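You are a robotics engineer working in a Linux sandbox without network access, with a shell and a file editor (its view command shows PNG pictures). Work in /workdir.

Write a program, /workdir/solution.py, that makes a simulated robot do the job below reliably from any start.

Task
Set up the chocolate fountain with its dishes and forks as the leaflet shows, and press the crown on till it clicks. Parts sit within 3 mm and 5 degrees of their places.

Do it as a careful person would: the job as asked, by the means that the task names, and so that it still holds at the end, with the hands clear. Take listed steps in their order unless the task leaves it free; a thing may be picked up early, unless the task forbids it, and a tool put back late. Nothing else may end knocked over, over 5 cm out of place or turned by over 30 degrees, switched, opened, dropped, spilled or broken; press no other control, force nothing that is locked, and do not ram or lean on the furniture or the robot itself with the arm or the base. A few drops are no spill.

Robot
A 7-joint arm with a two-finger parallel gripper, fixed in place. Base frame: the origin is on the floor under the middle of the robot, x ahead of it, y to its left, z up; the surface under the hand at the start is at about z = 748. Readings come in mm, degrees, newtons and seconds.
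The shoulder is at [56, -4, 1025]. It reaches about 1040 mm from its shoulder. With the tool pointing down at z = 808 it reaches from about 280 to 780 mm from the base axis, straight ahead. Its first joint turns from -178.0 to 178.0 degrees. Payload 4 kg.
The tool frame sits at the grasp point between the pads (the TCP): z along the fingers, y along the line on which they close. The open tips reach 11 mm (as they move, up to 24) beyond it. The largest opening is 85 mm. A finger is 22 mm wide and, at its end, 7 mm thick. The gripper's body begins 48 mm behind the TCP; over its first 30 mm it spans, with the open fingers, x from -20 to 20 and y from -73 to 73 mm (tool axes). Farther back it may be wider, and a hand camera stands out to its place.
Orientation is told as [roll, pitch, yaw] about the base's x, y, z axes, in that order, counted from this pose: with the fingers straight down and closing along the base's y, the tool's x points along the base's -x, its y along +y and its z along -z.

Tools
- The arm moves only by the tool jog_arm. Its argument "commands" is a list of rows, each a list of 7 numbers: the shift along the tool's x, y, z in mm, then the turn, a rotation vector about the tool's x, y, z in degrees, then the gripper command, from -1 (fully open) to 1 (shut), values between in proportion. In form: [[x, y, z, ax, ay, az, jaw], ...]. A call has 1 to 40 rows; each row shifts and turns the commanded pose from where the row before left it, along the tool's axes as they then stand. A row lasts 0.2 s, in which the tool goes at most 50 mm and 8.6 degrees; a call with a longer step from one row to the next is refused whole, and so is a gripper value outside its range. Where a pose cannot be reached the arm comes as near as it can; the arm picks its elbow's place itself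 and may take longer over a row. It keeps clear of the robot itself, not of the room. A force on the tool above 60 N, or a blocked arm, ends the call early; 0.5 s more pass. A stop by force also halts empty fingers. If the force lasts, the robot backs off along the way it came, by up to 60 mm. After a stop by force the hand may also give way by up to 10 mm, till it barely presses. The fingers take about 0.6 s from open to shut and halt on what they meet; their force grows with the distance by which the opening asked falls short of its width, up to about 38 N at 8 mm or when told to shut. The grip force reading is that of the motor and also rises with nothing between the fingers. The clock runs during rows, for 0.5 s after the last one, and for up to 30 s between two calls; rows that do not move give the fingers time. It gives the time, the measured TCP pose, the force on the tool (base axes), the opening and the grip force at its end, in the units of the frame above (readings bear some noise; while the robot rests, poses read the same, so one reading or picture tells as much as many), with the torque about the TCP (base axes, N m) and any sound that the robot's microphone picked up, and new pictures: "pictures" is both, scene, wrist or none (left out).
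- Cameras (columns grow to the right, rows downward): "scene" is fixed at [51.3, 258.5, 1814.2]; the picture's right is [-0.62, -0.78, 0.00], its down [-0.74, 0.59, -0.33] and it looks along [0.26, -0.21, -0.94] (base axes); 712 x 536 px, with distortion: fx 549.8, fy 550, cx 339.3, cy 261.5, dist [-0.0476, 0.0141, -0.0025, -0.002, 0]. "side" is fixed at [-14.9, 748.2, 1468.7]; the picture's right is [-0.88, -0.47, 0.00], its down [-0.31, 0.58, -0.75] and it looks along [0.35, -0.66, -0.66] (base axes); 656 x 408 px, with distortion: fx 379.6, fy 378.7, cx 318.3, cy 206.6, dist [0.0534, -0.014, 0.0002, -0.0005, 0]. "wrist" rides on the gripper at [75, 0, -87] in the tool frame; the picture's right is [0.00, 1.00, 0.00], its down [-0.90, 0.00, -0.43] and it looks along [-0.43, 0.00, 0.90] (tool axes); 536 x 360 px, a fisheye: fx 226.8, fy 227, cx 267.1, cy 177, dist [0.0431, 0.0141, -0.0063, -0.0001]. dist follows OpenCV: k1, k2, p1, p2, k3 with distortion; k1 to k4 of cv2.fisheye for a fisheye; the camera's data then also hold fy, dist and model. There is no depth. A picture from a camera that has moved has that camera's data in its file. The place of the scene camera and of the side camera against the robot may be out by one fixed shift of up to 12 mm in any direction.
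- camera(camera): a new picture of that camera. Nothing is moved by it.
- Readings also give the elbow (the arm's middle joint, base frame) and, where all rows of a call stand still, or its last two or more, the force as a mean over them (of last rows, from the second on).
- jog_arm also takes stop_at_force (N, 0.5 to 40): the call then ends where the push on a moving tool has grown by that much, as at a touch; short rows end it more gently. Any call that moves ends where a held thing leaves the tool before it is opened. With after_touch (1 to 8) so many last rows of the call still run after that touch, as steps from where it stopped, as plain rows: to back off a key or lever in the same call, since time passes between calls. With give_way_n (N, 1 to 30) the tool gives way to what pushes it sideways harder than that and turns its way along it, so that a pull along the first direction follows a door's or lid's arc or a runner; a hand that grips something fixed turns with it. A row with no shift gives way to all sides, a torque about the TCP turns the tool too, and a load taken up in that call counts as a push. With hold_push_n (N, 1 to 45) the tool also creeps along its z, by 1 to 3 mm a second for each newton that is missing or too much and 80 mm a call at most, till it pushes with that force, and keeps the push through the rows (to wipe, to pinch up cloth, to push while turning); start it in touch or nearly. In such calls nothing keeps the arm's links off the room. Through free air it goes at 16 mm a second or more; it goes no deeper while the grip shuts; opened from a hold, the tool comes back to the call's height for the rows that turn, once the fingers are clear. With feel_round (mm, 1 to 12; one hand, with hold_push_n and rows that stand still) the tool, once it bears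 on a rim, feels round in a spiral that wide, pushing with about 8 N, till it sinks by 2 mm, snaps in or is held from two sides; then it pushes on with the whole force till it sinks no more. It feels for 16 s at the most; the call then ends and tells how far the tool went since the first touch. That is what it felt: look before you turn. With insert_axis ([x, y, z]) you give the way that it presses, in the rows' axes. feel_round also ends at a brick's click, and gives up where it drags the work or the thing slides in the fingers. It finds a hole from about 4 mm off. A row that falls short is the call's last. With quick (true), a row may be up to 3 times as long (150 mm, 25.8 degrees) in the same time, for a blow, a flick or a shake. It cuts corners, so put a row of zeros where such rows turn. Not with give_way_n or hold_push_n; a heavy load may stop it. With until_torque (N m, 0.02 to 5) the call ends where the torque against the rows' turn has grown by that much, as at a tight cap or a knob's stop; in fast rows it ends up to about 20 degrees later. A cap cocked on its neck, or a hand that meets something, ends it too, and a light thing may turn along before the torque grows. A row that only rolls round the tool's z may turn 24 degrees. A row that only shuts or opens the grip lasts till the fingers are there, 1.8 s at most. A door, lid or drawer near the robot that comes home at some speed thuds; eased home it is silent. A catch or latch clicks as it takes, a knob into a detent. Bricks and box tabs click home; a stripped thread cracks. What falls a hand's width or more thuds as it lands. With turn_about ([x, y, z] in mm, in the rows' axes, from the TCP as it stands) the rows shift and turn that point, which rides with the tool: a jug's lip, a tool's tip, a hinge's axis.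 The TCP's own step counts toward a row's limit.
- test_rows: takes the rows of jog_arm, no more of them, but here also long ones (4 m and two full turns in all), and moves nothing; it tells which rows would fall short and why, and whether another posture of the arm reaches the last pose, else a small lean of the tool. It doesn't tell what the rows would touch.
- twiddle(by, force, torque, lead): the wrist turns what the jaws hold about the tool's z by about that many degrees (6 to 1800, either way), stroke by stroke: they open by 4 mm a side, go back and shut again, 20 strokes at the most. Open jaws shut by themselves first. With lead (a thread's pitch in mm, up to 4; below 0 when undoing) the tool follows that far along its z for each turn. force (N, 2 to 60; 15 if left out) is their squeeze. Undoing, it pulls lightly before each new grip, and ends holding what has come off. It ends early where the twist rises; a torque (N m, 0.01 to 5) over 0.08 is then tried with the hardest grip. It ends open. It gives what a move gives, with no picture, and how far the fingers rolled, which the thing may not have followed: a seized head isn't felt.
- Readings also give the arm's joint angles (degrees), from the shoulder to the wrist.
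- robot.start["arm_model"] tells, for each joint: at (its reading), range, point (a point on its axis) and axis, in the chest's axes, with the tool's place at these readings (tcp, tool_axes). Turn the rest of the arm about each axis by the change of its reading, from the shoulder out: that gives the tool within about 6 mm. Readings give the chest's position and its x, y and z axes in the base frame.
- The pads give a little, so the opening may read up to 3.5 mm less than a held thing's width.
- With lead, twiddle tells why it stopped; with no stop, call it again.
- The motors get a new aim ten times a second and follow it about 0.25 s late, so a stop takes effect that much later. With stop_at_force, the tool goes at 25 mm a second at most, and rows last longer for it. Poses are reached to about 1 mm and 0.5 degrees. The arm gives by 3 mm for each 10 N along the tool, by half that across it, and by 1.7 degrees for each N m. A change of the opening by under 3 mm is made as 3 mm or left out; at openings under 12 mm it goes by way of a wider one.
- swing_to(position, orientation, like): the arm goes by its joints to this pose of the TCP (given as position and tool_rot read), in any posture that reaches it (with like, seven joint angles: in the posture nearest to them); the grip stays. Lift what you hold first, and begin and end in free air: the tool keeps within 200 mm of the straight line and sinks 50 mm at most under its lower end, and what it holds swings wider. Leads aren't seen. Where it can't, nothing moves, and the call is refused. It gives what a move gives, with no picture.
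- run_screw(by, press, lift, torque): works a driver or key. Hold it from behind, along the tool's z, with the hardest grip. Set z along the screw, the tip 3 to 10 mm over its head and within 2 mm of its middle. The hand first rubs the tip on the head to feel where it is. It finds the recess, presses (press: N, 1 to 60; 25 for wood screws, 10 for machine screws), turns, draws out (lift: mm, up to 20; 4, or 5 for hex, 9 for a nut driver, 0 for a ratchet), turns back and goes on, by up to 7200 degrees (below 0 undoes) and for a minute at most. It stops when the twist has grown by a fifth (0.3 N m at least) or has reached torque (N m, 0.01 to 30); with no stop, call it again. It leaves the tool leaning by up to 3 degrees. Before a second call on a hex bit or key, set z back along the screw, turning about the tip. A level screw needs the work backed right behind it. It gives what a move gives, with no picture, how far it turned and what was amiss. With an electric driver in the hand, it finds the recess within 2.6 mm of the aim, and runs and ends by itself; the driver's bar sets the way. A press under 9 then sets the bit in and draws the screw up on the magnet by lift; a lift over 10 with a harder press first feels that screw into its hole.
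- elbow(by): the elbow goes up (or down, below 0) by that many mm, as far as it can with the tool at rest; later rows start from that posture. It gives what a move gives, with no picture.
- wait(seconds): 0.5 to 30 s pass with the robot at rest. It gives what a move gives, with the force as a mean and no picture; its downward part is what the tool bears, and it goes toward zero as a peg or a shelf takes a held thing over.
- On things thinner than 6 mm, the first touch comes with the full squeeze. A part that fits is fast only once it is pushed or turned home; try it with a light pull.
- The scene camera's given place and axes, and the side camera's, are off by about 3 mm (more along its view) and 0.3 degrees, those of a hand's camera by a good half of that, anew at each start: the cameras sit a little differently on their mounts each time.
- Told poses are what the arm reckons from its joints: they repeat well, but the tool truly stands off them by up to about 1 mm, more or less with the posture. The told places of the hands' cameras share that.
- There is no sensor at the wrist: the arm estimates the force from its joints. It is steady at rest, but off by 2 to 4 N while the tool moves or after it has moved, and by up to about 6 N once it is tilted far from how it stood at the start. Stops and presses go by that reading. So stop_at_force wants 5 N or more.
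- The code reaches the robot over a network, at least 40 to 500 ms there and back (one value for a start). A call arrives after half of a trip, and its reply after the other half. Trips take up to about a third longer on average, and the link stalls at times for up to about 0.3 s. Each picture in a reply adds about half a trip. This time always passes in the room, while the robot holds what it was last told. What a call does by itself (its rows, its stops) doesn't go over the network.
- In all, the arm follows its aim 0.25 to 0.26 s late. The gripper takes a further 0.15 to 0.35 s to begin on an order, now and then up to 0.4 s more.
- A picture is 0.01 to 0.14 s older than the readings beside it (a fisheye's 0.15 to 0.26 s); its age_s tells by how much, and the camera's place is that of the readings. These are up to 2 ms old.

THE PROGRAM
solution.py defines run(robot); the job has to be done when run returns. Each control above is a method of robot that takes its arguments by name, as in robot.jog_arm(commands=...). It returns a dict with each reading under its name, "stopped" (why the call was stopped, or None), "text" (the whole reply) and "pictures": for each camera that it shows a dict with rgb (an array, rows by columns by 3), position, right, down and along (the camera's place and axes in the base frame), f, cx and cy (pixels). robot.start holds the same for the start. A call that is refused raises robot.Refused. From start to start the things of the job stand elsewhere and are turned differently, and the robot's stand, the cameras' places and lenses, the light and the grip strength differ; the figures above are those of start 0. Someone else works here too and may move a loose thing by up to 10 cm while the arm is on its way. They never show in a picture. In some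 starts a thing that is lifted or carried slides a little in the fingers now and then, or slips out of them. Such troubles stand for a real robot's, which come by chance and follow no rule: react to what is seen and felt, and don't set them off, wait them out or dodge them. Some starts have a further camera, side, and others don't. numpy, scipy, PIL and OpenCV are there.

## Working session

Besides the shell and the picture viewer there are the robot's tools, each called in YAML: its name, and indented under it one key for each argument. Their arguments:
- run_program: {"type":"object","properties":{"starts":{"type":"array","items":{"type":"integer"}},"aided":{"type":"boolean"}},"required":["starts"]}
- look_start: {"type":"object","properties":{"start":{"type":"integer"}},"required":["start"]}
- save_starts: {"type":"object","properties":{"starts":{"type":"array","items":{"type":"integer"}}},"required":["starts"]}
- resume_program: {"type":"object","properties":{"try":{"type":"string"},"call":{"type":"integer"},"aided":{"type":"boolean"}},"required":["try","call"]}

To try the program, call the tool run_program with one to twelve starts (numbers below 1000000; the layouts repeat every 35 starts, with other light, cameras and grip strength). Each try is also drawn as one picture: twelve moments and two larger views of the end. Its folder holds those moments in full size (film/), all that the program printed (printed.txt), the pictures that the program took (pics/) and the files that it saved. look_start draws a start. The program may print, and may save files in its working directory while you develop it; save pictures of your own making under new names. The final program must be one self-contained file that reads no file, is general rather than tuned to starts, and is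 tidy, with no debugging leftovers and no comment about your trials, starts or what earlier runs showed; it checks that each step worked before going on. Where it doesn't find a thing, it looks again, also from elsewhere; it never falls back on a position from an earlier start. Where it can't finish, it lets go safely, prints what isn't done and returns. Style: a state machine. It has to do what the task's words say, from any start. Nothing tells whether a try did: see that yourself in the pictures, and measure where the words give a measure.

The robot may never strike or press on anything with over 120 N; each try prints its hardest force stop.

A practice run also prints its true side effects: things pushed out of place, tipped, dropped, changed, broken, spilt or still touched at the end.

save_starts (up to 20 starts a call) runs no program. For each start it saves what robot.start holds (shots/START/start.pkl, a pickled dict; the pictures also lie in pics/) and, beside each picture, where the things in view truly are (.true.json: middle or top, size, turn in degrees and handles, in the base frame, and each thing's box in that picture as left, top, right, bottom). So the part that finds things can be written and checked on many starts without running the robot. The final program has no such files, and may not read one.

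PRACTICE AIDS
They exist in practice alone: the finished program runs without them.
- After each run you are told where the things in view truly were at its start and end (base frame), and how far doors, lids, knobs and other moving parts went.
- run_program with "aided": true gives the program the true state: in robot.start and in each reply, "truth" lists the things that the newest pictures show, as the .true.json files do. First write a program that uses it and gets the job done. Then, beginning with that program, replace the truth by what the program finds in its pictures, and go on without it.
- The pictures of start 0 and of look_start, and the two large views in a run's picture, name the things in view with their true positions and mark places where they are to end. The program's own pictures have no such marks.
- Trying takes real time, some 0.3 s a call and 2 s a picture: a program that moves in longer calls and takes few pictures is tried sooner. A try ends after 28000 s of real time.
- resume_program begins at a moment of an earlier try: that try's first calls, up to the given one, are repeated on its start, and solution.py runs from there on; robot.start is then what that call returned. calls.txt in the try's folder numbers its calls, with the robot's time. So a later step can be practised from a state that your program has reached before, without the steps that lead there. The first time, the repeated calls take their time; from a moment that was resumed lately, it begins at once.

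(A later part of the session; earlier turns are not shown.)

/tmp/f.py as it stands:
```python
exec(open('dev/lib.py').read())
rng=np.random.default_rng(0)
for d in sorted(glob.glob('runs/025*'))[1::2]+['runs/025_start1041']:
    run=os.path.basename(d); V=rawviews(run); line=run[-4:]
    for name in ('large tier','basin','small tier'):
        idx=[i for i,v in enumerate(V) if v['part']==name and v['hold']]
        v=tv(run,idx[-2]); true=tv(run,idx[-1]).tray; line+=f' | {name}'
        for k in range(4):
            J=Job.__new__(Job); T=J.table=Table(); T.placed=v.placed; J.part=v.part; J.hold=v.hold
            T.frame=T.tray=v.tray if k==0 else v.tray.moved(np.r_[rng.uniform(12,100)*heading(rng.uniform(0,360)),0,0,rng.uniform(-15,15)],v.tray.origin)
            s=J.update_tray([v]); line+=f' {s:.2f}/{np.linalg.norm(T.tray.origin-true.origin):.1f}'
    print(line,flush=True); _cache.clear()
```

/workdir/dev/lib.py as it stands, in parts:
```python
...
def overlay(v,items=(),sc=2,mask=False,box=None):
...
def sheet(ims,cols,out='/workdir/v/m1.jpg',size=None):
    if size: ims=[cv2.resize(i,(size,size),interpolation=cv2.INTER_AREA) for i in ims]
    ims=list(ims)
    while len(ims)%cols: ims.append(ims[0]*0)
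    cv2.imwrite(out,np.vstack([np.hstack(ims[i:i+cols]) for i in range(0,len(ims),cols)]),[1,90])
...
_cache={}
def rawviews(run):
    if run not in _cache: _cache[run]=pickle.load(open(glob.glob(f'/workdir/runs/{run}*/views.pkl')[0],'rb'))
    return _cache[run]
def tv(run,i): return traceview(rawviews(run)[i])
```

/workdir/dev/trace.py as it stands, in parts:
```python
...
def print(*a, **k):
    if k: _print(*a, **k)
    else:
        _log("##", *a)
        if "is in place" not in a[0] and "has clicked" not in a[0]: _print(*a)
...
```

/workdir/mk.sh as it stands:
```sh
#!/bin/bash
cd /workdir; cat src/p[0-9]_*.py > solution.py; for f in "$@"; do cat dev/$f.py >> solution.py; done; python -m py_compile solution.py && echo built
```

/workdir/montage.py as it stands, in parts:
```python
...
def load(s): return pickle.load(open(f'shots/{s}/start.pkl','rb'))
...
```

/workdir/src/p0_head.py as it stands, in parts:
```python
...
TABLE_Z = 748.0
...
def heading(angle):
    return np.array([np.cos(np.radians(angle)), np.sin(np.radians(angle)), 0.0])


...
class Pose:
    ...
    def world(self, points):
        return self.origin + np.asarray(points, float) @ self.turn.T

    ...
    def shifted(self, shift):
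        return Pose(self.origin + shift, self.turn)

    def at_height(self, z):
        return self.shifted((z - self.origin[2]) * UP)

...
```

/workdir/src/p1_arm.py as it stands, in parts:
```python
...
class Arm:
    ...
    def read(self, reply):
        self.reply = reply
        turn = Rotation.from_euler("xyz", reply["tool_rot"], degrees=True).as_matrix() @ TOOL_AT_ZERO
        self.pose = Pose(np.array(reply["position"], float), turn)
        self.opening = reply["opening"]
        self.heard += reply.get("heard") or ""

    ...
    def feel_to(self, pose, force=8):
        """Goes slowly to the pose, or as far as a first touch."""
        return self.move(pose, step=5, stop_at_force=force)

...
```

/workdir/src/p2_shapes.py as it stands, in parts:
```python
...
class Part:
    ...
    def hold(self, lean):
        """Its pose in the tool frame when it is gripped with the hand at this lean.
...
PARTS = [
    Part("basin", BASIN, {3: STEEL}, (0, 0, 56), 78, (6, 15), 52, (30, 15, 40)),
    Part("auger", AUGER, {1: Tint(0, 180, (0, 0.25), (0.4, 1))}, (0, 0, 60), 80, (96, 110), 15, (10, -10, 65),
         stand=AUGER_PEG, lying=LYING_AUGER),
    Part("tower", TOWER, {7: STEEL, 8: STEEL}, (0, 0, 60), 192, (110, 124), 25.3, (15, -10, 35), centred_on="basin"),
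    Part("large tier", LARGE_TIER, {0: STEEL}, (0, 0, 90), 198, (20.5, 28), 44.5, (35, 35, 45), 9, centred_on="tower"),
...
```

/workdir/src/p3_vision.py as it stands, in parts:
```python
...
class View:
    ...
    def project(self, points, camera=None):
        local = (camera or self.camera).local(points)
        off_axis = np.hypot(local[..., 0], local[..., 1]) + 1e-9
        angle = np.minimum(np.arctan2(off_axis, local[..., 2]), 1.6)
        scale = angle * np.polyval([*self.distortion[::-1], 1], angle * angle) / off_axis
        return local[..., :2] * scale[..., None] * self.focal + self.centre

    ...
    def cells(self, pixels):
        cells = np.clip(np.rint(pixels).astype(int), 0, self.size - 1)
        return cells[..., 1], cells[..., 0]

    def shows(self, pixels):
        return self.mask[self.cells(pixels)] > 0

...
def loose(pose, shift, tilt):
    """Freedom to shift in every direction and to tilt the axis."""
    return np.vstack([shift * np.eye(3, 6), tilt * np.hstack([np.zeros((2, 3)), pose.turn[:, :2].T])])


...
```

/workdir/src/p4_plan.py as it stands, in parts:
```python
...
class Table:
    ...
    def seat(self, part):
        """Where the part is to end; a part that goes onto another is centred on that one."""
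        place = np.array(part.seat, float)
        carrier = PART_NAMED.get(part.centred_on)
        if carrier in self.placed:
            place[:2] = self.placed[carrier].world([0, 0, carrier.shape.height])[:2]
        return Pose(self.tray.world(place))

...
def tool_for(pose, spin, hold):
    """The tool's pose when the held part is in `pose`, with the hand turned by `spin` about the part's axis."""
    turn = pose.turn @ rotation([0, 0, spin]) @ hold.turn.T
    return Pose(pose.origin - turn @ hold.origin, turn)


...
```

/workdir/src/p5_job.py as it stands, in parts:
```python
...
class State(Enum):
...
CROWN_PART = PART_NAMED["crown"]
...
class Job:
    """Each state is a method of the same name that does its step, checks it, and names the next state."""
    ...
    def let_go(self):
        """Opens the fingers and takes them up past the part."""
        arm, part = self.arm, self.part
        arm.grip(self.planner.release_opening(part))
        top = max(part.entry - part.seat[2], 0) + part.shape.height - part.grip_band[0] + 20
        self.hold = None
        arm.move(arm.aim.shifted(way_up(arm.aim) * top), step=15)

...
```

View /workdir/v/m1.jpg

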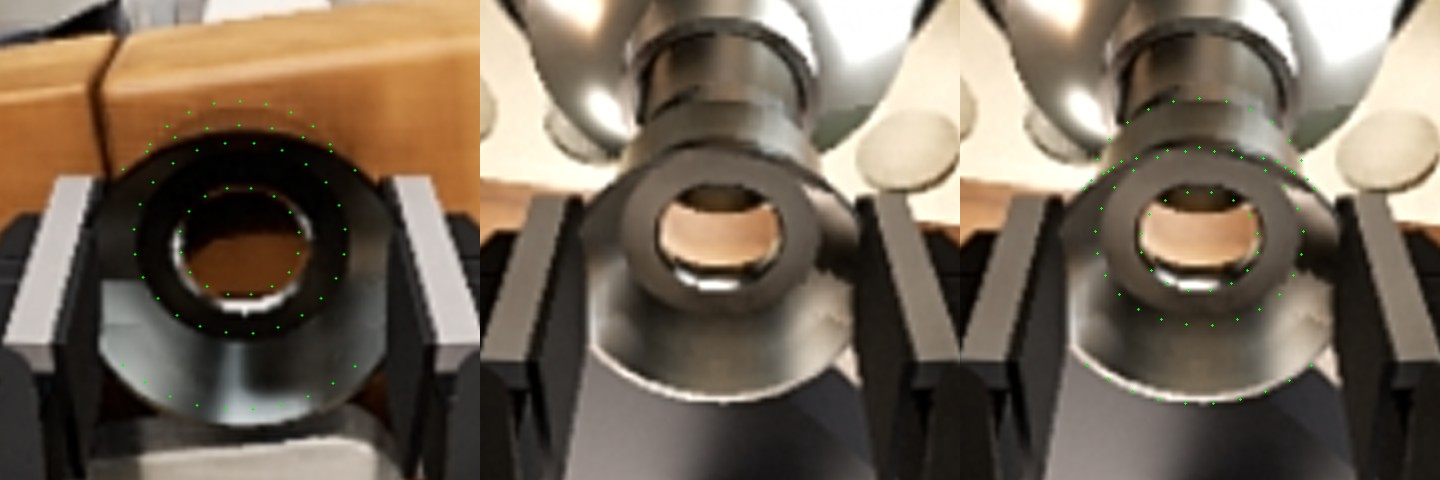

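```bash
cd /workdir && cat > dev/skew.py <<'EOF'

# ---- development: spoils the hold estimate, or lets the crown go beside its seat, to practise the recovery
_skew = set(); _spill = []
_init3 = Job.__init__
def _init4(self, robot):
    _init3(self, robot)
    rng = np.random.default_rng(int(robot.start["pictures"]["wrist"]["rgb"].sum()) % 100000)
    _skew.add(PARTS[rng.choice([0, 2, 3, 5, 7, 9, 11])])
    if rng.random() < 0.55: _skew.add(CROWN_PART)
    else: _spill.append(rng.uniform(0, 360))
    _print("ARMED", [p.name for p in _skew], _spill)
Job.__init__ = _init4
_lwh = Job.look_while_holding
def _lwh2(self):
    if getattr(self, "_true_hold", None) is not None and self.part in _skew: self.hold = self._true_hold
    view = _lwh(self)
    if self.part in _skew:
        self._true_hold = self.hold
        side = np.cross(self.hold.axis, [0, 1, 0]); self.hold = self.hold.shifted(side * (12 if "tier" in self.part.name or "dish" in self.part.name else 8))
    return view
Job.look_while_holding = _lwh2
_lg = Job.let_go
def _lg2(self):
    _skew.discard(self.part); self._true_hold = None; _lg(self)
Job.let_go = _lg2
_ins = Job.insert
def _ins2(self):
    if self.part is CROWN_PART and _spill:
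        self.arm.feel_to(tool_for(self.table.seat(self.part).at_height(TABLE_Z + 199), self.spin, self.hold).shifted(15 * heading(_spill.pop())))
        self.felt_home.add(self.part); self.table.loose[self.part] = self.table.seat(self.part); self.let_go(); _print("SPILL")
        return State.CHECK
    return _ins(self)
Job.insert = _ins2
EOF
./mk.sh trace skew
```

```text
built
```

run_program:
  starts: [1070,1071,1072,1073,1074,1075,1076,1077]
  aided: true

```text
start 1070: the program ran to its end; ended at 1150 s after 736 calls; force stops 0; side effects: none; picture: runs/034_start1070/film.png
truly, at the start (base frame, mm): chocolate fountain base middle [412.0, 38.0, 786.0], turned -90.0 degrees; fountain basin middle [470.0, 409.0, 775.0], turned -87.0 degrees; spiral auger middle [512.0, -262.0, 825.0], turned -90.0 degrees; fountain tower middle [296.0, -155.0, 828.0], turned -139.0 degrees; large fountain tier middle [330.0, 270.0, 776.0], turned -87.0 degrees; middle fountain tier middle [311.0, 418.0, 775.0], turned -87.0 degrees; small fountain tier middle [497.0, 262.0, 773.0], turned -87.0 degrees; strawberry dish middle [317.0, -295.0, 780.0], turned -90.0 degrees; marshmallow dish middle [247.0, -248.0, 774.0], turned -11.0 degrees; banana dish middle [317.0, -361.0, 780.0], turned -90.0 degrees; fudge dish middle [317.0, -229.0, 780.0], turned -90.0 degrees; blue dipping fork middle [417.0, -361.0, 814.0], turned -90.0 degrees; green dipping fork middle [417.0, -229.0, 814.0], turned -90.0 degrees; orange dipping fork middle [417.0, -163.0, 814.0], turned -90.0 degrees; purple dipping fork middle [417.0, -295.0, 814.0], turned -90.0 degrees; fountain crown middle [250.0, -334.0, 766.0], turned 165.0 degrees
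truly, at the end (base frame, mm): chocolate fountain base middle [412.0, 38.0, 786.0], turned -90.0 degrees; fountain basin middle [452.0, 37.0, 819.0], turned -147.0 degrees; spiral auger middle [452.0, 38.0, 873.0], turned -53.0 degrees; fountain tower middle [452.0, 37.0, 876.0], turned -101.0 degrees; large fountain tier middle [452.0, 37.0, 854.0], turned -52.0 degrees; middle fountain tier middle [452.0, 38.0, 886.0], turned -138.0 degrees; small fountain tier middle [452.0, 37.0, 917.0], turned -108.0 degrees; strawberry dish middle [327.0, 134.0, 776.0], turned 15.0 degrees; marshmallow dish middle [326.0, 70.0, 776.0], turned -48.0 degrees; banana dish middle [327.0, 6.0, 776.0], turned 23.0 degrees; fudge dish middle [326.0, -59.0, 776.0], turned -68.0 degrees; blue dipping fork middle [400.0, 146.0, 816.0], turned -43.0 degrees; green dipping fork middle [474.0, 146.0, 816.0], turned -37.0 degrees; orange dipping fork middle [474.0, -70.0, 816.0], turned -76.0 degrees; purple dipping fork middle [400.0, -70.0, 816.0], turned -70.0 degrees; fountain crown middle [452.0, 37.0, 948.0], turned -150.0 degrees
ARMED ['fudge dish', 'crown'] []
The crown does not go onto its seat as it is held.
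The fudge dish does not go onto its seat as it is held.
The fountain is set up.

start 1071: the program ran to its end; ended at 1326 s after 713 calls; force stops 0; side effects: none; picture: runs/034_start1071/film.png
truly, at the start (base frame, mm): chocolate fountain base middle [300.0, 354.0, 786.0], turned -45.0 degrees; fountain basin middle [95.0, 658.0, 775.0], turned -45.0 degrees; spiral auger middle [583.0, 212.0, 825.0], turned -45.0 degrees; fountain tower middle [519.0, 276.0, 828.0], turned -45.0 degrees; large fountain tier middle [82.0, 461.0, 776.0], turned -45.0 degrees; middle fountain tier middle [-30.0, 559.0, 775.0], turned -45.0 degrees; small fountain tier middle [212.0, 566.0, 773.0], turned -45.0 degrees; strawberry dish middle [468.0, 51.0, 780.0], turned -45.0 degrees; marshmallow dish middle [336.0, 138.0, 780.0], turned -83.0 degrees; banana dish middle [515.0, 4.0, 780.0], turned -45.0 degrees; fudge dish middle [421.0, 98.0, 780.0], turned -45.0 degrees; blue dipping fork middle [585.0, 75.0, 814.0], turned -45.0 degrees; green dipping fork middle [492.0, 168.0, 814.0], turned -45.0 degrees; orange dipping fork middle [445.0, 215.0, 814.0], turned -45.0 degrees; purple dipping fork middle [539.0, 122.0, 814.0], turned -45.0 degrees; fountain crown middle [646.0, 148.0, 772.0], turned -45.0 degrees
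truly, at the end (base frame, mm): chocolate fountain base middle [300.0, 354.0, 786.0], turned -45.0 degrees; fountain basin middle [328.0, 381.0, 819.0], turned -91.0 degrees; spiral auger middle [328.0, 381.0, 873.0], turned -20.0 degrees; fountain tower middle [328.0, 380.0, 876.0], turned -14.0 degrees; large fountain tier middle [329.0, 380.0, 854.0], turned -75.0 degrees; middle fountain tier middle [329.0, 381.0, 886.0], turned -91.0 degrees; small fountain tier middle [328.0, 380.0, 917.0], turned -67.0 degrees; strawberry dish middle [172.0, 361.0, 776.0], turned 49.0 degrees; marshmallow dish middle [216.0, 315.0, 776.0], turned -121.0 degrees; banana dish middle [262.0, 271.0, 776.0], turned 68.0 degrees; fudge dish middle [307.0, 225.0, 776.0], turned 8.0 degrees; blue dipping fork middle [215.0, 421.0, 816.0], turned 15.0 degrees; green dipping fork middle [267.0, 474.0, 816.0], turned -18.0 degrees; orange dipping fork middle [420.0, 321.0, 816.0], turned -30.0 degrees; purple dipping fork middle [368.0, 269.0, 816.0], turned -15.0 degrees; fountain crown middle [328.0, 380.0, 948.0], turned -15.0 degrees
ARMED ['crown', 'basin'] []
The basin does not go onto its seat as it is held.
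The crown does not go onto its seat as it is held.
The fountain is set up.

start 1072: the program ran to its end; ended at 1468 s after 702 calls; force stops 0; side effects: none; picture: runs/034_start1072/film.png
truly, at the start (base frame, mm): chocolate fountain base middle [229.0, 424.0, 786.0], turned -45.0 degrees; fountain basin middle [13.0, 726.0, 775.0], turned -46.0 degrees; spiral auger middle [512.0, 283.0, 825.0], turned -45.0 degrees; fountain tower middle [448.0, 347.0, 828.0], turned -45.0 degrees; large fountain tier middle [-3.0, 530.0, 776.0], turned -46.0 degrees; middle fountain tier middle [-113.0, 629.0, 775.0], turned -46.0 degrees; small fountain tier middle [129.0, 633.0, 773.0], turned -46.0 degrees; strawberry dish middle [416.0, 72.0, 780.0], turned -107.0 degrees; marshmallow dish middle [304.0, 215.0, 780.0], turned -45.0 degrees; banana dish middle [322.0, 94.0, 768.0], turned 125.0 degrees; fudge dish middle [351.0, 168.0, 780.0], turned -45.0 degrees; blue dipping fork middle [515.0, 146.0, 814.0], turned -45.0 degrees; green dipping fork middle [421.0, 239.0, 814.0], turned -45.0 degrees; orange dipping fork middle [375.0, 286.0, 814.0], turned -45.0 degrees; purple dipping fork middle [468.0, 193.0, 814.0], turned -45.0 degrees; fountain crown middle [575.0, 219.0, 772.0], turned -45.0 degrees
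truly, at the end (base frame, mm): chocolate fountain base middle [229.0, 424.0, 786.0], turned -45.0 degrees; fountain basin middle [258.0, 452.0, 819.0], turned -69.0 degrees; spiral auger middle [257.0, 453.0, 873.0], turned -7.0 degrees; fountain tower middle [258.0, 453.0, 876.0], turned -44.0 degrees; large fountain tier middle [259.0, 452.0, 854.0], turned -76.0 degrees; middle fountain tier middle [259.0, 453.0, 886.0], turned -82.0 degrees; small fountain tier middle [258.0, 453.0, 917.0], turned -62.0 degrees; strawberry dish middle [100.0, 432.0, 776.0], turned -18.0 degrees; marshmallow dish middle [146.0, 387.0, 776.0], turned -7.0 degrees; banana dish middle [191.0, 341.0, 776.0], turned -152.0 degrees; fudge dish middle [237.0, 296.0, 776.0], turned 23.0 degrees; blue dipping fork middle [144.0, 492.0, 816.0], turned 23.0 degrees; green dipping fork middle [196.0, 544.0, 816.0], turned -2.0 degrees; orange dipping fork middle [349.0, 392.0, 816.0], turned -38.0 degrees; purple dipping fork middle [297.0, 340.0, 816.0], turned -16.0 degrees; fountain crown middle [258.0, 453.0, 948.0], turned 1.0 degrees
ARMED ['crown', 'large tier'] []
The large tier does not go onto its seat as it is held.
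The crown does not go onto its seat as it is held.
The fountain is set up.

start 1073: the program ran to its end; ended at 1376 s after 577 calls; force stops 0; side effects: none; picture: runs/034_start1073/film.png
truly, at the start (base frame, mm): chocolate fountain base middle [264.0, 460.0, 786.0], turned -45.0 degrees; fountain basin middle [35.0, 772.0, 775.0], turned -42.0 degrees; spiral auger middle [547.0, 318.0, 825.0], turned -45.0 degrees; fountain tower middle [484.0, 382.0, 828.0], turned -45.0 degrees; large fountain tier middle [32.0, 575.0, 776.0], turned -42.0 degrees; middle fountain tier middle [-85.0, 667.0, 775.0], turned -42.0 degrees; small fountain tier middle [157.0, 686.0, 773.0], turned -42.0 degrees; strawberry dish middle [433.0, 157.0, 780.0], turned -45.0 degrees; marshmallow dish middle [339.0, 250.0, 780.0], turned -45.0 degrees; banana dish middle [479.0, 36.0, 775.0], turned 88.0 degrees; fudge dish middle [386.0, 204.0, 780.0], turned -45.0 degrees; blue dipping fork middle [550.0, 181.0, 814.0], turned -45.0 degrees; green dipping fork middle [457.0, 275.0, 814.0], turned -45.0 degrees; orange dipping fork middle [410.0, 321.0, 814.0], turned -45.0 degrees; purple dipping fork middle [503.0, 228.0, 814.0], turned -45.0 degrees; fountain crown middle [611.0, 255.0, 772.0], turned -45.0 degrees
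truly, at the end (base frame, mm): chocolate fountain base middle [264.0, 460.0, 786.0], turned -45.0 degrees; fountain basin middle [292.0, 488.0, 819.0], turned -73.0 degrees; spiral auger middle [547.0, 319.0, 825.0], turned -45.0 degrees; fountain tower middle [483.0, 383.0, 828.0], turned -45.0 degrees; large fountain tier middle [32.0, 575.0, 776.0], turned -42.0 degrees; middle fountain tier middle [-85.0, 667.0, 775.0], turned -42.0 degrees; small fountain tier middle [157.0, 686.0, 773.0], turned -42.0 degrees; strawberry dish middle [135.0, 467.0, 776.0], turned 34.0 degrees; marshmallow dish middle [181.0, 421.0, 776.0], turned 7.0 degrees; banana dish middle [272.0, 332.0, 776.0], turned -175.0 degrees; fudge dish middle [385.0, 205.0, 780.0], turned -45.0 degrees; blue dipping fork middle [180.0, 528.0, 816.0], turned -4.0 degrees; green dipping fork middle [232.0, 580.0, 816.0], turned -7.0 degrees; orange dipping fork middle [384.0, 427.0, 816.0], turned -38.0 degrees; purple dipping fork middle [332.0, 375.0, 816.0], turned -25.0 degrees; fountain crown middle [610.0, 255.0, 772.0], turned -45.0 degrees
ARMED ['small tier', 'crown'] []
The fingers missed the marshmallow dish.
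Not done: the auger is not in place; the tower is not in place; the large tier is not in place; the middle tier is not in place; the small tier is not in place; the crown is not in place; the banana dish is not in place; the crown has not clicked.

start 1074: the program ran to its end; ended at 1043 s after 633 calls; force stops 0; side effects: none; picture: runs/034_start1074/film.png
truly, at the start (base frame, mm): chocolate fountain base middle [335.0, 460.0, 786.0], turned -45.0 degrees; fountain basin middle [118.0, 763.0, 775.0], turned -43.0 degrees; spiral auger middle [618.0, 318.0, 825.0], turned -45.0 degrees; fountain tower middle [554.0, 382.0, 828.0], turned -45.0 degrees; large fountain tier middle [114.0, 566.0, 776.0], turned -43.0 degrees; middle fountain tier middle [-31.0, 617.0, 775.0], turned 16.0 degrees; small fountain tier middle [239.0, 676.0, 773.0], turned -43.0 degrees; strawberry dish middle [419.0, 185.0, 780.0], turned 20.0 degrees; marshmallow dish middle [382.0, 256.0, 780.0], turned -122.0 degrees; banana dish middle [541.0, 82.0, 780.0], turned 143.0 degrees; fudge dish middle [459.0, 100.0, 774.0], turned 128.0 degrees; blue dipping fork middle [621.0, 181.0, 814.0], turned -45.0 degrees; green dipping fork middle [527.0, 275.0, 814.0], turned -45.0 degrees; orange dipping fork middle [481.0, 321.0, 814.0], turned -45.0 degrees; purple dipping fork middle [574.0, 228.0, 814.0], turned -45.0 degrees; fountain crown middle [682.0, 255.0, 772.0], turned -45.0 degrees
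truly, at the end (base frame, mm): chocolate fountain base middle [335.0, 460.0, 786.0], turned -45.0 degrees; fountain basin middle [364.0, 488.0, 819.0], turned -65.0 degrees; spiral auger middle [364.0, 488.0, 873.0], turned -16.0 degrees; fountain tower middle [365.0, 487.0, 876.0], turned -21.0 degrees; large fountain tier middle [365.0, 486.0, 854.0], turned -68.0 degrees; middle fountain tier middle [365.0, 488.0, 886.0], turned -21.0 degrees; small fountain tier middle [365.0, 486.0, 917.0], turned -57.0 degrees; strawberry dish middle [207.0, 467.0, 776.0], turned 94.0 degrees; marshmallow dish middle [251.0, 421.0, 776.0], turned -167.0 degrees; banana dish middle [298.0, 376.0, 776.0], turned -119.0 degrees; fudge dish middle [342.0, 331.0, 776.0], turned 156.0 degrees; blue dipping fork middle [250.0, 528.0, 816.0], turned 7.0 degrees; green dipping fork middle [302.0, 580.0, 816.0], turned -8.0 degrees; orange dipping fork middle [455.0, 427.0, 816.0], turned -36.0 degrees; purple dipping fork middle [403.0, 375.0, 816.0], turned -23.0 degrees; fountain crown middle [365.0, 487.0, 948.0], turned 128.0 degrees
ARMED ['fudge dish'] [304.9618795967597]
SPILL
The crown is not seated.
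The fudge dish is not seated.
The fountain is set up.

start 1075: the program ran to its end; ended at 1147 s after 693 calls; force stops 0; side effects: none; picture: runs/034_start1075/film.png
truly, at the start (base frame, mm): chocolate fountain base middle [300.0, 495.0, 786.0], turned -45.0 degrees; fountain basin middle [85.0, 802.0, 775.0], turned -46.0 degrees; spiral auger middle [583.0, 354.0, 825.0], turned -45.0 degrees; fountain tower middle [519.0, 417.0, 828.0], turned -45.0 degrees; large fountain tier middle [70.0, 606.0, 776.0], turned -46.0 degrees; middle fountain tier middle [-83.0, 685.0, 775.0], turned -152.0 degrees; small fountain tier middle [201.0, 709.0, 773.0], turned -46.0 degrees; strawberry dish middle [468.0, 193.0, 780.0], turned -45.0 degrees; marshmallow dish middle [343.0, 284.0, 780.0], turned -59.0 degrees; banana dish middle [432.0, 127.0, 774.0], turned 15.0 degrees; fudge dish middle [514.0, 97.0, 780.0], turned 1.0 degrees; blue dipping fork middle [585.0, 217.0, 814.0], turned -45.0 degrees; green dipping fork middle [492.0, 310.0, 814.0], turned -45.0 degrees; orange dipping fork middle [445.0, 357.0, 814.0], turned -45.0 degrees; purple dipping fork middle [539.0, 263.0, 814.0], turned -45.0 degrees; fountain crown middle [646.0, 290.0, 772.0], turned -45.0 degrees
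truly, at the end (base frame, mm): chocolate fountain base middle [300.0, 495.0, 786.0], turned -45.0 degrees; fountain basin middle [328.0, 522.0, 819.0], turned -77.0 degrees; spiral auger middle [328.0, 523.0, 873.0], turned -20.0 degrees; fountain tower middle [329.0, 522.0, 876.0], turned -9.0 degrees; large fountain tier middle [330.0, 522.0, 854.0], turned -79.0 degrees; middle fountain tier middle [328.0, 522.0, 886.0], turned 166.0 degrees; small fountain tier middle [328.0, 522.0, 917.0], turned -60.0 degrees; strawberry dish middle [171.0, 503.0, 776.0], turned 38.0 degrees; marshmallow dish middle [217.0, 457.0, 776.0], turned -7.0 degrees; banana dish middle [262.0, 412.0, 776.0], turned 90.0 degrees; fudge dish middle [307.0, 367.0, 776.0], turned 38.0 degrees; blue dipping fork middle [215.0, 563.0, 816.0], turned 8.0 degrees; green dipping fork middle [267.0, 615.0, 816.0], turned -21.0 degrees; orange dipping fork middle [420.0, 463.0, 816.0], turned -37.0 degrees; purple dipping fork middle [368.0, 410.0, 816.0], turned -22.0 degrees; fountain crown middle [329.0, 522.0, 948.0], turned -8.0 degrees
ARMED ['green fork', 'crown'] []
The crown does not go onto its seat as it is held.
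The green fork is not seated.
The fountain is set up.

start 1076: the program ran to its end; ended at 1889 s after 931 calls; force stops 0; side effects: none; picture: runs/034_start1076/film.png
truly, at the start (base frame, mm): chocolate fountain base middle [370.0, 354.0, 786.0], turned -45.0 degrees; fountain basin middle [165.0, 658.0, 775.0], turned -45.0 degrees; spiral auger middle [653.0, 212.0, 825.0], turned -45.0 degrees; fountain tower middle [590.0, 276.0, 828.0], turned -45.0 degrees; large fountain tier middle [153.0, 461.0, 776.0], turned -45.0 degrees; middle fountain tier middle [-35.0, 560.0, 770.0], turned 4.0 degrees; small fountain tier middle [283.0, 566.0, 773.0], turned -45.0 degrees; strawberry dish middle [539.0, 51.0, 780.0], turned -45.0 degrees; marshmallow dish middle [445.0, 144.0, 780.0], turned -45.0 degrees; banana dish middle [585.0, 4.0, 780.0], turned -45.0 degrees; fudge dish middle [492.0, 98.0, 780.0], turned -45.0 degrees; blue dipping fork middle [656.0, 75.0, 814.0], turned -45.0 degrees; green dipping fork middle [563.0, 169.0, 814.0], turned -45.0 degrees; orange dipping fork middle [516.0, 215.0, 814.0], turned -45.0 degrees; purple dipping fork middle [609.0, 122.0, 814.0], turned -45.0 degrees; fountain crown middle [717.0, 149.0, 772.0], turned -45.0 degrees
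truly, at the end (base frame, mm): chocolate fountain base middle [370.0, 354.0, 786.0], turned -45.0 degrees; fountain basin middle [399.0, 381.0, 819.0], turned -76.0 degrees; spiral auger middle [399.0, 382.0, 873.0], turned -22.0 degrees; fountain tower middle [400.0, 381.0, 876.0], turned -51.0 degrees; large fountain tier middle [400.0, 382.0, 854.0], turned -72.0 degrees; middle fountain tier middle [400.0, 382.0, 886.0], turned -57.0 degrees; small fountain tier middle [399.0, 381.0, 917.0], turned -63.0 degrees; strawberry dish middle [242.0, 360.0, 776.0], turned 7.0 degrees; marshmallow dish middle [461.0, 146.0, 780.0], turned -53.0 degrees; banana dish middle [332.0, 269.0, 776.0], turned 68.0 degrees; fudge dish middle [377.0, 226.0, 776.0], turned 23.0 degrees; blue dipping fork middle [286.0, 422.0, 816.0], turned 7.0 degrees; green dipping fork middle [338.0, 474.0, 816.0], turned 0.0 degrees; orange dipping fork middle [491.0, 321.0, 816.0], turned -31.0 degrees; purple dipping fork middle [438.0, 269.0, 816.0], turned -23.0 degrees; fountain crown middle [572.0, 401.0, 772.0], turned 131.0 degrees
ARMED ['small tier'] [341.0569382359635]
The small tier does not go onto its seat as it is held.
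SPILL
The crown is not seated.
The fingers missed the crown.
Not done: the crown is not in place; the marshmallow dish is not in place; the crown has not clicked.

start 1077: the program ran to its end; ended at 1397 s after 700 calls; force stops 0; side effects: none; picture: runs/034_start1077/film.png
truly, at the start (base frame, mm): chocolate fountain base middle [335.0, 530.0, 786.0], turned -45.0 degrees; fountain basin middle [127.0, 821.0, 775.0], turned -43.0 degrees; spiral auger middle [618.0, 389.0, 825.0], turned -45.0 degrees; fountain tower middle [554.0, 453.0, 828.0], turned -45.0 degrees; large fountain tier middle [122.0, 624.0, 776.0], turned -43.0 degrees; middle fountain tier middle [-73.0, 732.0, 770.0], turned -102.0 degrees; small fountain tier middle [248.0, 733.0, 773.0], turned -43.0 degrees; strawberry dish middle [503.0, 228.0, 780.0], turned -45.0 degrees; marshmallow dish middle [373.0, 313.0, 780.0], turned 128.0 degrees; banana dish middle [550.0, 181.0, 780.0], turned -45.0 degrees; fudge dish middle [561.0, 95.0, 768.0], turned -25.0 degrees; blue dipping fork middle [621.0, 252.0, 814.0], turned -45.0 degrees; green dipping fork middle [527.0, 345.0, 814.0], turned -45.0 degrees; orange dipping fork middle [481.0, 392.0, 814.0], turned -45.0 degrees; purple dipping fork middle [574.0, 299.0, 814.0], turned -45.0 degrees; fountain crown middle [682.0, 326.0, 772.0], turned -45.0 degrees
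truly, at the end (base frame, mm): chocolate fountain base middle [335.0, 530.0, 786.0], turned -45.0 degrees; fountain basin middle [363.0, 559.0, 819.0], turned -65.0 degrees; spiral auger middle [363.0, 558.0, 873.0], turned -22.0 degrees; fountain tower middle [362.0, 559.0, 876.0], turned -30.0 degrees; large fountain tier middle [362.0, 559.0, 854.0], turned -66.0 degrees; middle fountain tier middle [362.0, 559.0, 886.0], turned -147.0 degrees; small fountain tier middle [362.0, 558.0, 917.0], turned -57.0 degrees; strawberry dish middle [205.0, 538.0, 776.0], turned 30.0 degrees; marshmallow dish middle [252.0, 493.0, 776.0], turned 52.0 degrees; banana dish middle [297.0, 448.0, 776.0], turned 68.0 degrees; fudge dish middle [342.0, 402.0, 776.0], turned -3.0 degrees; blue dipping fork middle [250.0, 598.0, 816.0], turned 8.0 degrees; green dipping fork middle [303.0, 651.0, 816.0], turned -29.0 degrees; orange dipping fork middle [455.0, 498.0, 816.0], turned -38.0 degrees; purple dipping fork middle [403.0, 446.0, 816.0], turned -23.0 degrees; fountain crown middle [294.0, 617.0, 781.0], turned 29.0 degrees
ARMED ['green fork'] [129.14524536089945]
SPILL
The crown is not seated.
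The crown cannot be gripped where it lies.
The crown cannot be gripped where it lies.
The green fork is not seated.
Not done: the crown is not in place; the crown has not clicked.
```

```bash
cd /workdir && ./mk.sh; grep -v "^  view\|  jog\|  tray\|  plan\|  held\|  elbow" runs/034_start1073/trace.txt | cut -c1-140 | sed -n '1,75p'; python - <<'EOF'
exec(open('dev/lib.py').read())
run='034_start1073'; V=rawviews(run)
i0=[i for i,v in enumerate(V) if v['part']][0]
ia=[i for i,v in enumerate(V) if v['part']=='auger'][:3]; ifu=[i for i,v in enumerate(V) if v['part']=='fudge dish'][:2]
ids=[i0-3,i0-2,i0-1]+ia[:3]+ifu+[ifu[0]+2]; print(ids)
sheet([overlay(tv(run,i),sc=1) for i in ids],3)
EOF
```

```text
built
  swing 1 True [33.5, 0.1, 4.0, 94.9, -0.2, 65.1, 0.4]
  mount [-0.62, 1.02, 0.77, -0.06, 0.06, 0.11]
FIND_TRAY  -> SURVEY t=21 call 10 cpu 1 J3 -7.8
  search basin 0.37 [ 18.8 382.8  12.4] tilt 0.0 ERR [-0.3  0.6  0.4] truetilt 0
  search large tier 0.50 [-123.2  246.    12.8] tilt 0.0 ERR [-1.   0.5  1.3] truetilt 0
  search middle tier 0.46 [-140.6  393.4   11.8] tilt 0.0 ERR [-0.5  0.4 -0.4] truetilt 0
  search small tier 0.46 [ 43.5 236.   11.4] tilt 0.0 ERR [-1.1  0.3 -0.3] truetilt 0
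  search tower 0.18 [-182.9 -447.7   15.9] tilt 0.0 ERR [  -4.6 -339.2    3.9] truetilt 0
  search tower 0.26 [-237.8  -39.4   28.4] tilt 87.4 ERR [-278.8 -131.4  -48.4] truetilt 0
  search fudge dish 0.53 [-186.9 -443.5    8.8] tilt 23.6 ERR [  92.6 -167.5   -4.6] truetilt 0
  search banana dish 0.22 [-137.3 -201.1    4.2] tilt 0.0 ERR [-141.8  213.4   -2.5] truetilt 24
  search banana dish 0.17 [118.3 375.9  32.3] tilt 87.6 ERR [-384.6  789.     6.1] truetilt 24
  search marshmallow dish 0.37 [-134.8 -201.1   12.4] tilt 0.0 ERR [0.  1.2 0.7] truetilt 0
  search strawberry dish 0.59 [-136.5 -331.9   12.9] tilt 4.2 ERR [-1.4  1.1  1.1] truetilt 0
  search green fork 0.48 [ -34.4 -267.1   14.3] tilt 0.0 ERR [-0.3  0.5 -0.7] truetilt 0
  search blue fork 0.60 [ -34.6 -399.2   14.7] tilt 0.0 ERR [-0.   1.  -0.3] truetilt 0
  search orange fork 0.74 [ -34.8 -201.    15.6] tilt 0.0 ERR [-0.4  1.   0.6] truetilt 0
  search purple fork 0.34 [ -34.5 -333.1   14.4] tilt 0.0 ERR [ 0.2  0.8 -0.6] truetilt 0
  search purple fork 0.22 [ 159.3 -489.6    1.7] tilt 86.6 ERR [286.6  60.3 -61.3] truetilt 0
  search crown 0.41 [  60.5 -390.5   11.9] tilt 0.0 ERR [ 0.   0.4 -0.1] truetilt 0
  search auger 0.15 [ -64.6 -498.2    1.2] tilt 0.0 ERR [  51.7 -227.2  -10.8] truetilt 0
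  search auger 0.25 [  92. -500.    6.] tilt 89.2 ERR [207.3 -69.6 -70.1] truetilt 0
SURVEY  -> NEXT_PART t=40 call 26 cpu 154 J3 16.9
NEXT_PART basin -> FIND_PART t=40 call 26 cpu 154 J3 16.9
  measure 0.33 [29. 38.] [ 18.4 382.6  13.5] tilt 0.0 ERR [-0.5  0.2  1.5] truetilt 0
  search basin 0.19 [ 18.7 383.6  13.7] tilt 0.0 ERR [-1.   1.1  1.7] truetilt 0
  search basin 0.18 [ 17.4 395.   36.8] tilt 178.5 ERR [-9.6  8.1 -5.2] truetilt 0
  search basin 0.19 [ 18.6 383.6  13.7] tilt 0.0 ERR [-1.   1.1  1.7] truetilt 0
  search basin 0.33 [ 18.2 382.5  11.9] tilt 0.0 ERR [-0.6  0.  -0.1] truetilt 0
  search basin 0.33 [ 18.2 382.6  11.9] tilt 0.0 ERR [-0.6  0.  -0.1] truetilt 0
  search basin 0.33 [ 18.2 382.5  11.9] tilt 0.0 ERR [-0.6  0.  -0.1] truetilt 0
FIND_PART basin -> FIND_PART t=115 call 52 cpu 225 J3 23.4
  measure 0.34 [40. 28.] [ 18.6 382.3  13.5] tilt 0.0 ERR [-0.1  0.1  1.5] truetilt 0
FIND_PART basin -> TAKE t=156 call 58 cpu 227 J3 -9.0
  measure 0.35 [41. 27. 37.] [ 18.5 382.3  13.3] tilt 0.0 ERR [-0.2  0.   1.3] truetilt 0
  grip 51.7 44.3
TAKE basin -> CARRY t=178 call 69 cpu 233 J3 17.6
CARRY basin -> INSERT t=186 call 72 cpu 234 J3 14.4
INSERT basin -> CHECK t=195 call 78 cpu 235 J3 20.2
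  measure 0.45 [47. 44.] [-1.1  0.2 57.6] tilt 0.0 ERR [-1.2  1.7  1.6] truetilt 0
  seated basin 0.43 [-0.9 -0.4 56.4] tilt 0.0 ERR [-0.7  1.4  0.4] truetilt 0
CHECK basin -> NEXT_PART t=203 call 85 cpu 235 J3 14.0
NEXT_PART auger -> FIND_PART t=203 call 85 cpu 235 J3 14.0
  search auger 0.14 [-221.  -509.7   10.6] tilt 0.0 ERR [ -51.2 -345.4   -1.4] truetilt 0
  search auger 0.22 [ 262.3 -498.3   14. ] tilt 88.6 ERR [235.8 -40.8 -61.4] truetilt 0
  search auger 0.18 [ -31.1 -500.5   13.4] tilt 77.3 ERR [ 119.  -157.5  -49.3] truetilt 0
FIND_PART auger -> FIND_PART t=224 call 102 cpu 314 J3 25.0
  search auger 0.15 [-220.3 -509.1   11.1] tilt 0.0 ERR [ -51.2 -344.4   -0.9] truetilt 0
  search auger 0.17 [ 233.2 -494.1   10.7] tilt 87.3 ERR [214.5 -60.5 -63.3] truetilt 0
  search auger 0.15 [  47.2 -521.    38.4] tilt 101.7 ERR [ 101.  -208.3  -51.8] truetilt 0
FIND_PART auger -> FIND_PART t=276 call 118 cpu 393 J3 28.2
  search auger 0.15 [ 136.4 -500.9    0.9] tilt 2.8 ERR [192.9 -84.3 -11.2] truetilt 0
  search auger 0.23 [ 226.8 -497.1    6.9] tilt 91.5 ERR [210.4 -65.5 -71.8] truetilt 0
  search auger 0.18 [ -68.9 -500.1   43.5] tilt 105.0 ERR [ 105.9 -203.4  -50.3] truetilt 0
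FIND_PART auger -> FIND_PART t=329 call 135 cpu 472 J3 21.4
  search auger 0.15 [ -63.3 -499.7    0.6] tilt 0.0 ERR [  53.2 -226.8  -11.4] truetilt 0
  search auger 0.21 [ 257.2 -496.5   11.5] tilt 84.7 ERR [231.8 -43.6 -59.5] truetilt 0
  search auger 0.17 [  52.1 -520.    16.4] tilt 75.2 ERR [ 103.7 -202.8  -44. ] truetilt 0
FIND_PART auger -> FIND_PART t=379 call 150 cpu 557 J3 26.3
  search auger 0.15 [-219.7 -507.7   12.2] tilt 0.0 ERR [ -51.8 -343.     0.2] truetilt 0
  search auger 0.22 [  85.2 -500.9    4.7] tilt 88.2 ERR [202.4 -74.1 -70.3] truetilt 0
  search auger 0.18 [ -68.7 -499.9   45.8] tilt 105.9 ERR [ 106.1 -204.2  -49. ] truetilt 0
FIND_PART auger -> FIND_PART t=432 call 166 cpu 638 J3 15.8
  SHORT [ -75.2 -300.2  248.8] tilt 168.5 goal [ -72.6 -299.3  244.3] tilt 168.0 [40.8, 14.2, 13.7, 101.1, -4.1, 53.7, 4.0] chest axes: [[1.
  swing 180 True [43.7, 8.4, -1.7, 99.0, 0.4, 57.6, -0.3]
  search auger 0.14 [-221.1 -510.6   10.4] tilt 0.0 ERR [ -50.7 -346.1   -1.6] truetilt 0
  search auger 0.24 [ 229.5 -497.8    7.1] tilt 91.5 ERR [212.5 -63.9 -71.5] truetilt 0
  search auger 0.18 [ -60.6 -523.    18.6] tilt 76.3 ERR [ 113.9 -194.4  -43.1] truetilt 0
FIND_PART auger -> FIND_PART t=488 call 184 cpu 722 J3 10.6
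  search auger 0.15 [-220.4 -509.3   10.3] tilt 0.0 ERR [ -51.1 -344.6   -1.7] truetilt 0
  search auger 0.22 [  84.8 -500.7    4.7] tilt 88.9 ERR [202.  -74.3 -71. ] truetilt 0
  search auger 0.17 [ -69.6 -499.6   44.3] tilt 104.9 ERR [ 105.1 -203.5  -49.4] truetilt 0
FIND_PART auger -> FIND_PART t=538 call 198 cpu 804 J3 18.4
  search auger 0.16 [ 137.3 -501.2    0.3] tilt 3.0 ERR [193.7 -83.6 -11.8] truetilt 0
  search auger 0.21 [  86.2 -499.     7.2] tilt 84.7 ERR [202.8 -73.4 -63.8] truetilt 0
[8, 9, 10, 31, 32, 33, 87, 88, 89]
```

View /workdir/v/m1.jpg

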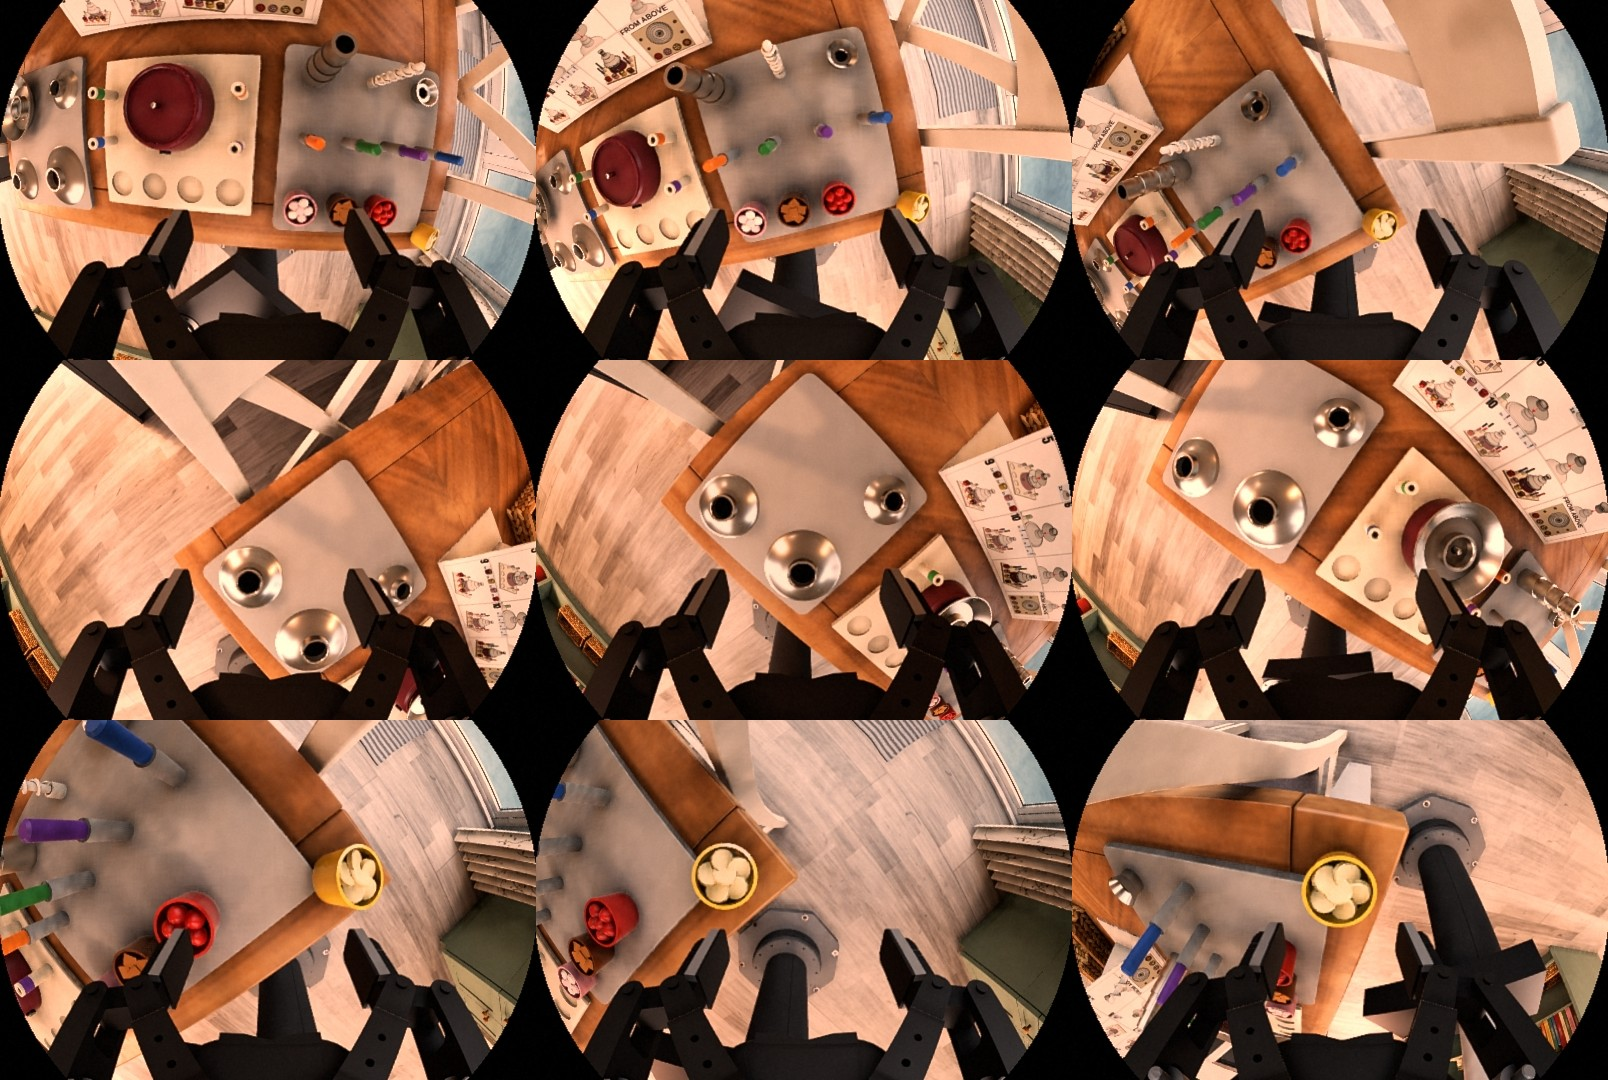

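```bash
cd /workdir && cat > dev/cast.py <<'EOF'
exec(open('dev/lib.py').read())
def grid(xs,ys,z): return np.array([(x,y,z) for x in xs for y in ys],float)
L=grid(range(-130,70,10),range(200,420,10),12); R=L*[1,-1,1]
T=np.vstack([grid(range(-92,-74,4),range(-90,91,6),16),grid(range(-60,70,6),(-88,-82,82,88),16)])
out={}
for d in sorted(glob.glob('runs/0[123]*/views.pkl'))[int(sys.argv[1])::2]:
    run=d.split('/')[1]
    if run<'015': continue
    V=rawviews(run)
    try: i0=[i for i,v in enumerate(V) if v['part']][0]
    except IndexError: continue
    tray=Pose(*V[i0]['tray']); views=[tv(run,i) for i in range(i0-7,i0)]; row=[]
    for P in (L,R,T):
        cols=[]
        for v in views:
            px=v.project(tray.world(P)); ok=v.shows(px)&(np.linalg.norm(px-v.centre,axis=1)<170); cols.append(v.rgb[v.cells(px[ok])])
        c=np.vstack(cols)+1; row.append([np.median(c[:,0]/c[:,1]),np.median(c[:,2]/c[:,1]),np.median(c[:,1])])
    out[run]=np.array(row); _cache.clear()
pickle.dump(out,open(f'/tmp/cast{sys.argv[1]}.pkl','wb'))
EOF
(timeout 560 python dev/cast.py 0 & timeout 560 python dev/cast.py 1; wait); python - <<'EOF'
import pickle,numpy as np
np.set_printoptions(precision=2,suppress=True,linewidth=170)
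D={**pickle.load(open('/tmp/cast0.pkl','rb')),**pickle.load(open('/tmp/cast1.pkl','rb'))}
A=np.array([v.ravel() for v in D.values()]); print(len(A)); print(np.percentile(A,[0,5,25,50,75,95,100],axis=0))
k=sorted(D,key=lambda r:D[r][:2,0].mean()/D[r][:2,1].mean())
for r in k[:5]+k[-9:]+['034_start1076']: print(r,D[r].ravel())
print(np.corrcoef(np.log(A[:,[0,3,6]]/A[:,[1,4,7]]).T))
EOF
```

```text
130
[[  0.87   0.8   83.85   0.84   0.84 100.43   0.91   0.76 142.55]
 [  0.95   0.89  98.64   0.91   0.92 121.1    0.99   0.85 163.94]
 [  0.99   0.92 114.01   0.95   0.96 140.35   1.02   0.89 187.7 ]
 [  1.01   0.95 130.36   0.98   1.   152.59   1.04   0.91 201.39]
 [  1.04   0.98 143.88   1.01   1.03 166.08   1.06   0.93 215.38]
 [  1.09   1.02 163.59   1.06   1.07 185.73   1.1    0.96 233.49]
 [  1.35   1.08 184.17   1.3    1.11 209.61   1.36   1.01 254.62]]
024_start1031 [  0.87   1.08 140.62   0.84   1.11 166.65   0.91   1.01 233.19]
034_start1076 [  0.93   1.06 125.76   0.93   1.08 140.95   0.98   0.99 208.  ]
022_start1015 [  0.95   1.03 105.25   0.91   1.08 124.41   1.     0.95 164.51]
027_start1066 [  0.93   1.   151.29   0.88   1.05 163.77   0.97   0.95 233.29]
026_start1049 [  0.93   1.01 139.83   0.9    1.05 163.21   0.98   0.95 200.99]
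024_start1026 [  1.07   0.87 129.5    1.01   0.93 124.75   1.09   0.83 192.9 ]
015_start122 [  1.11   0.91 124.13   1.06   0.96 205.97   1.13   0.84 177.73]
018_start168 [  1.09   0.89 119.15   1.06   0.95 158.86   1.09   0.9  223.14]
015_start106 [  1.05   0.88  99.44   1.06   0.92 172.06   1.09   0.85 186.47]
026_start1048 [  1.12   0.89 106.75   1.07   0.96 146.04   1.1    0.89 228.19]
017_start128 [  1.08   0.9  120.88   1.06   0.91 101.94   1.08   0.84 179.43]
026_start1051 [  1.06   0.83 130.11   1.02   0.89 132.57   1.06   0.84 191.78]
021_start1004 [  1.13   0.86 143.19   1.11   0.92 175.22   1.12   0.85 226.8 ]
034_start1073 [  1.35   0.8  120.22   1.3    0.84 111.39   1.36   0.76 181.28]
034_start1076 [  0.93   1.06 125.76   0.93   1.08 140.95   0.98   0.99 208.  ]
[[1.   0.9  0.92]
 [0.9  1.   0.85]
 [0.92 0.85 1.  ]]
```

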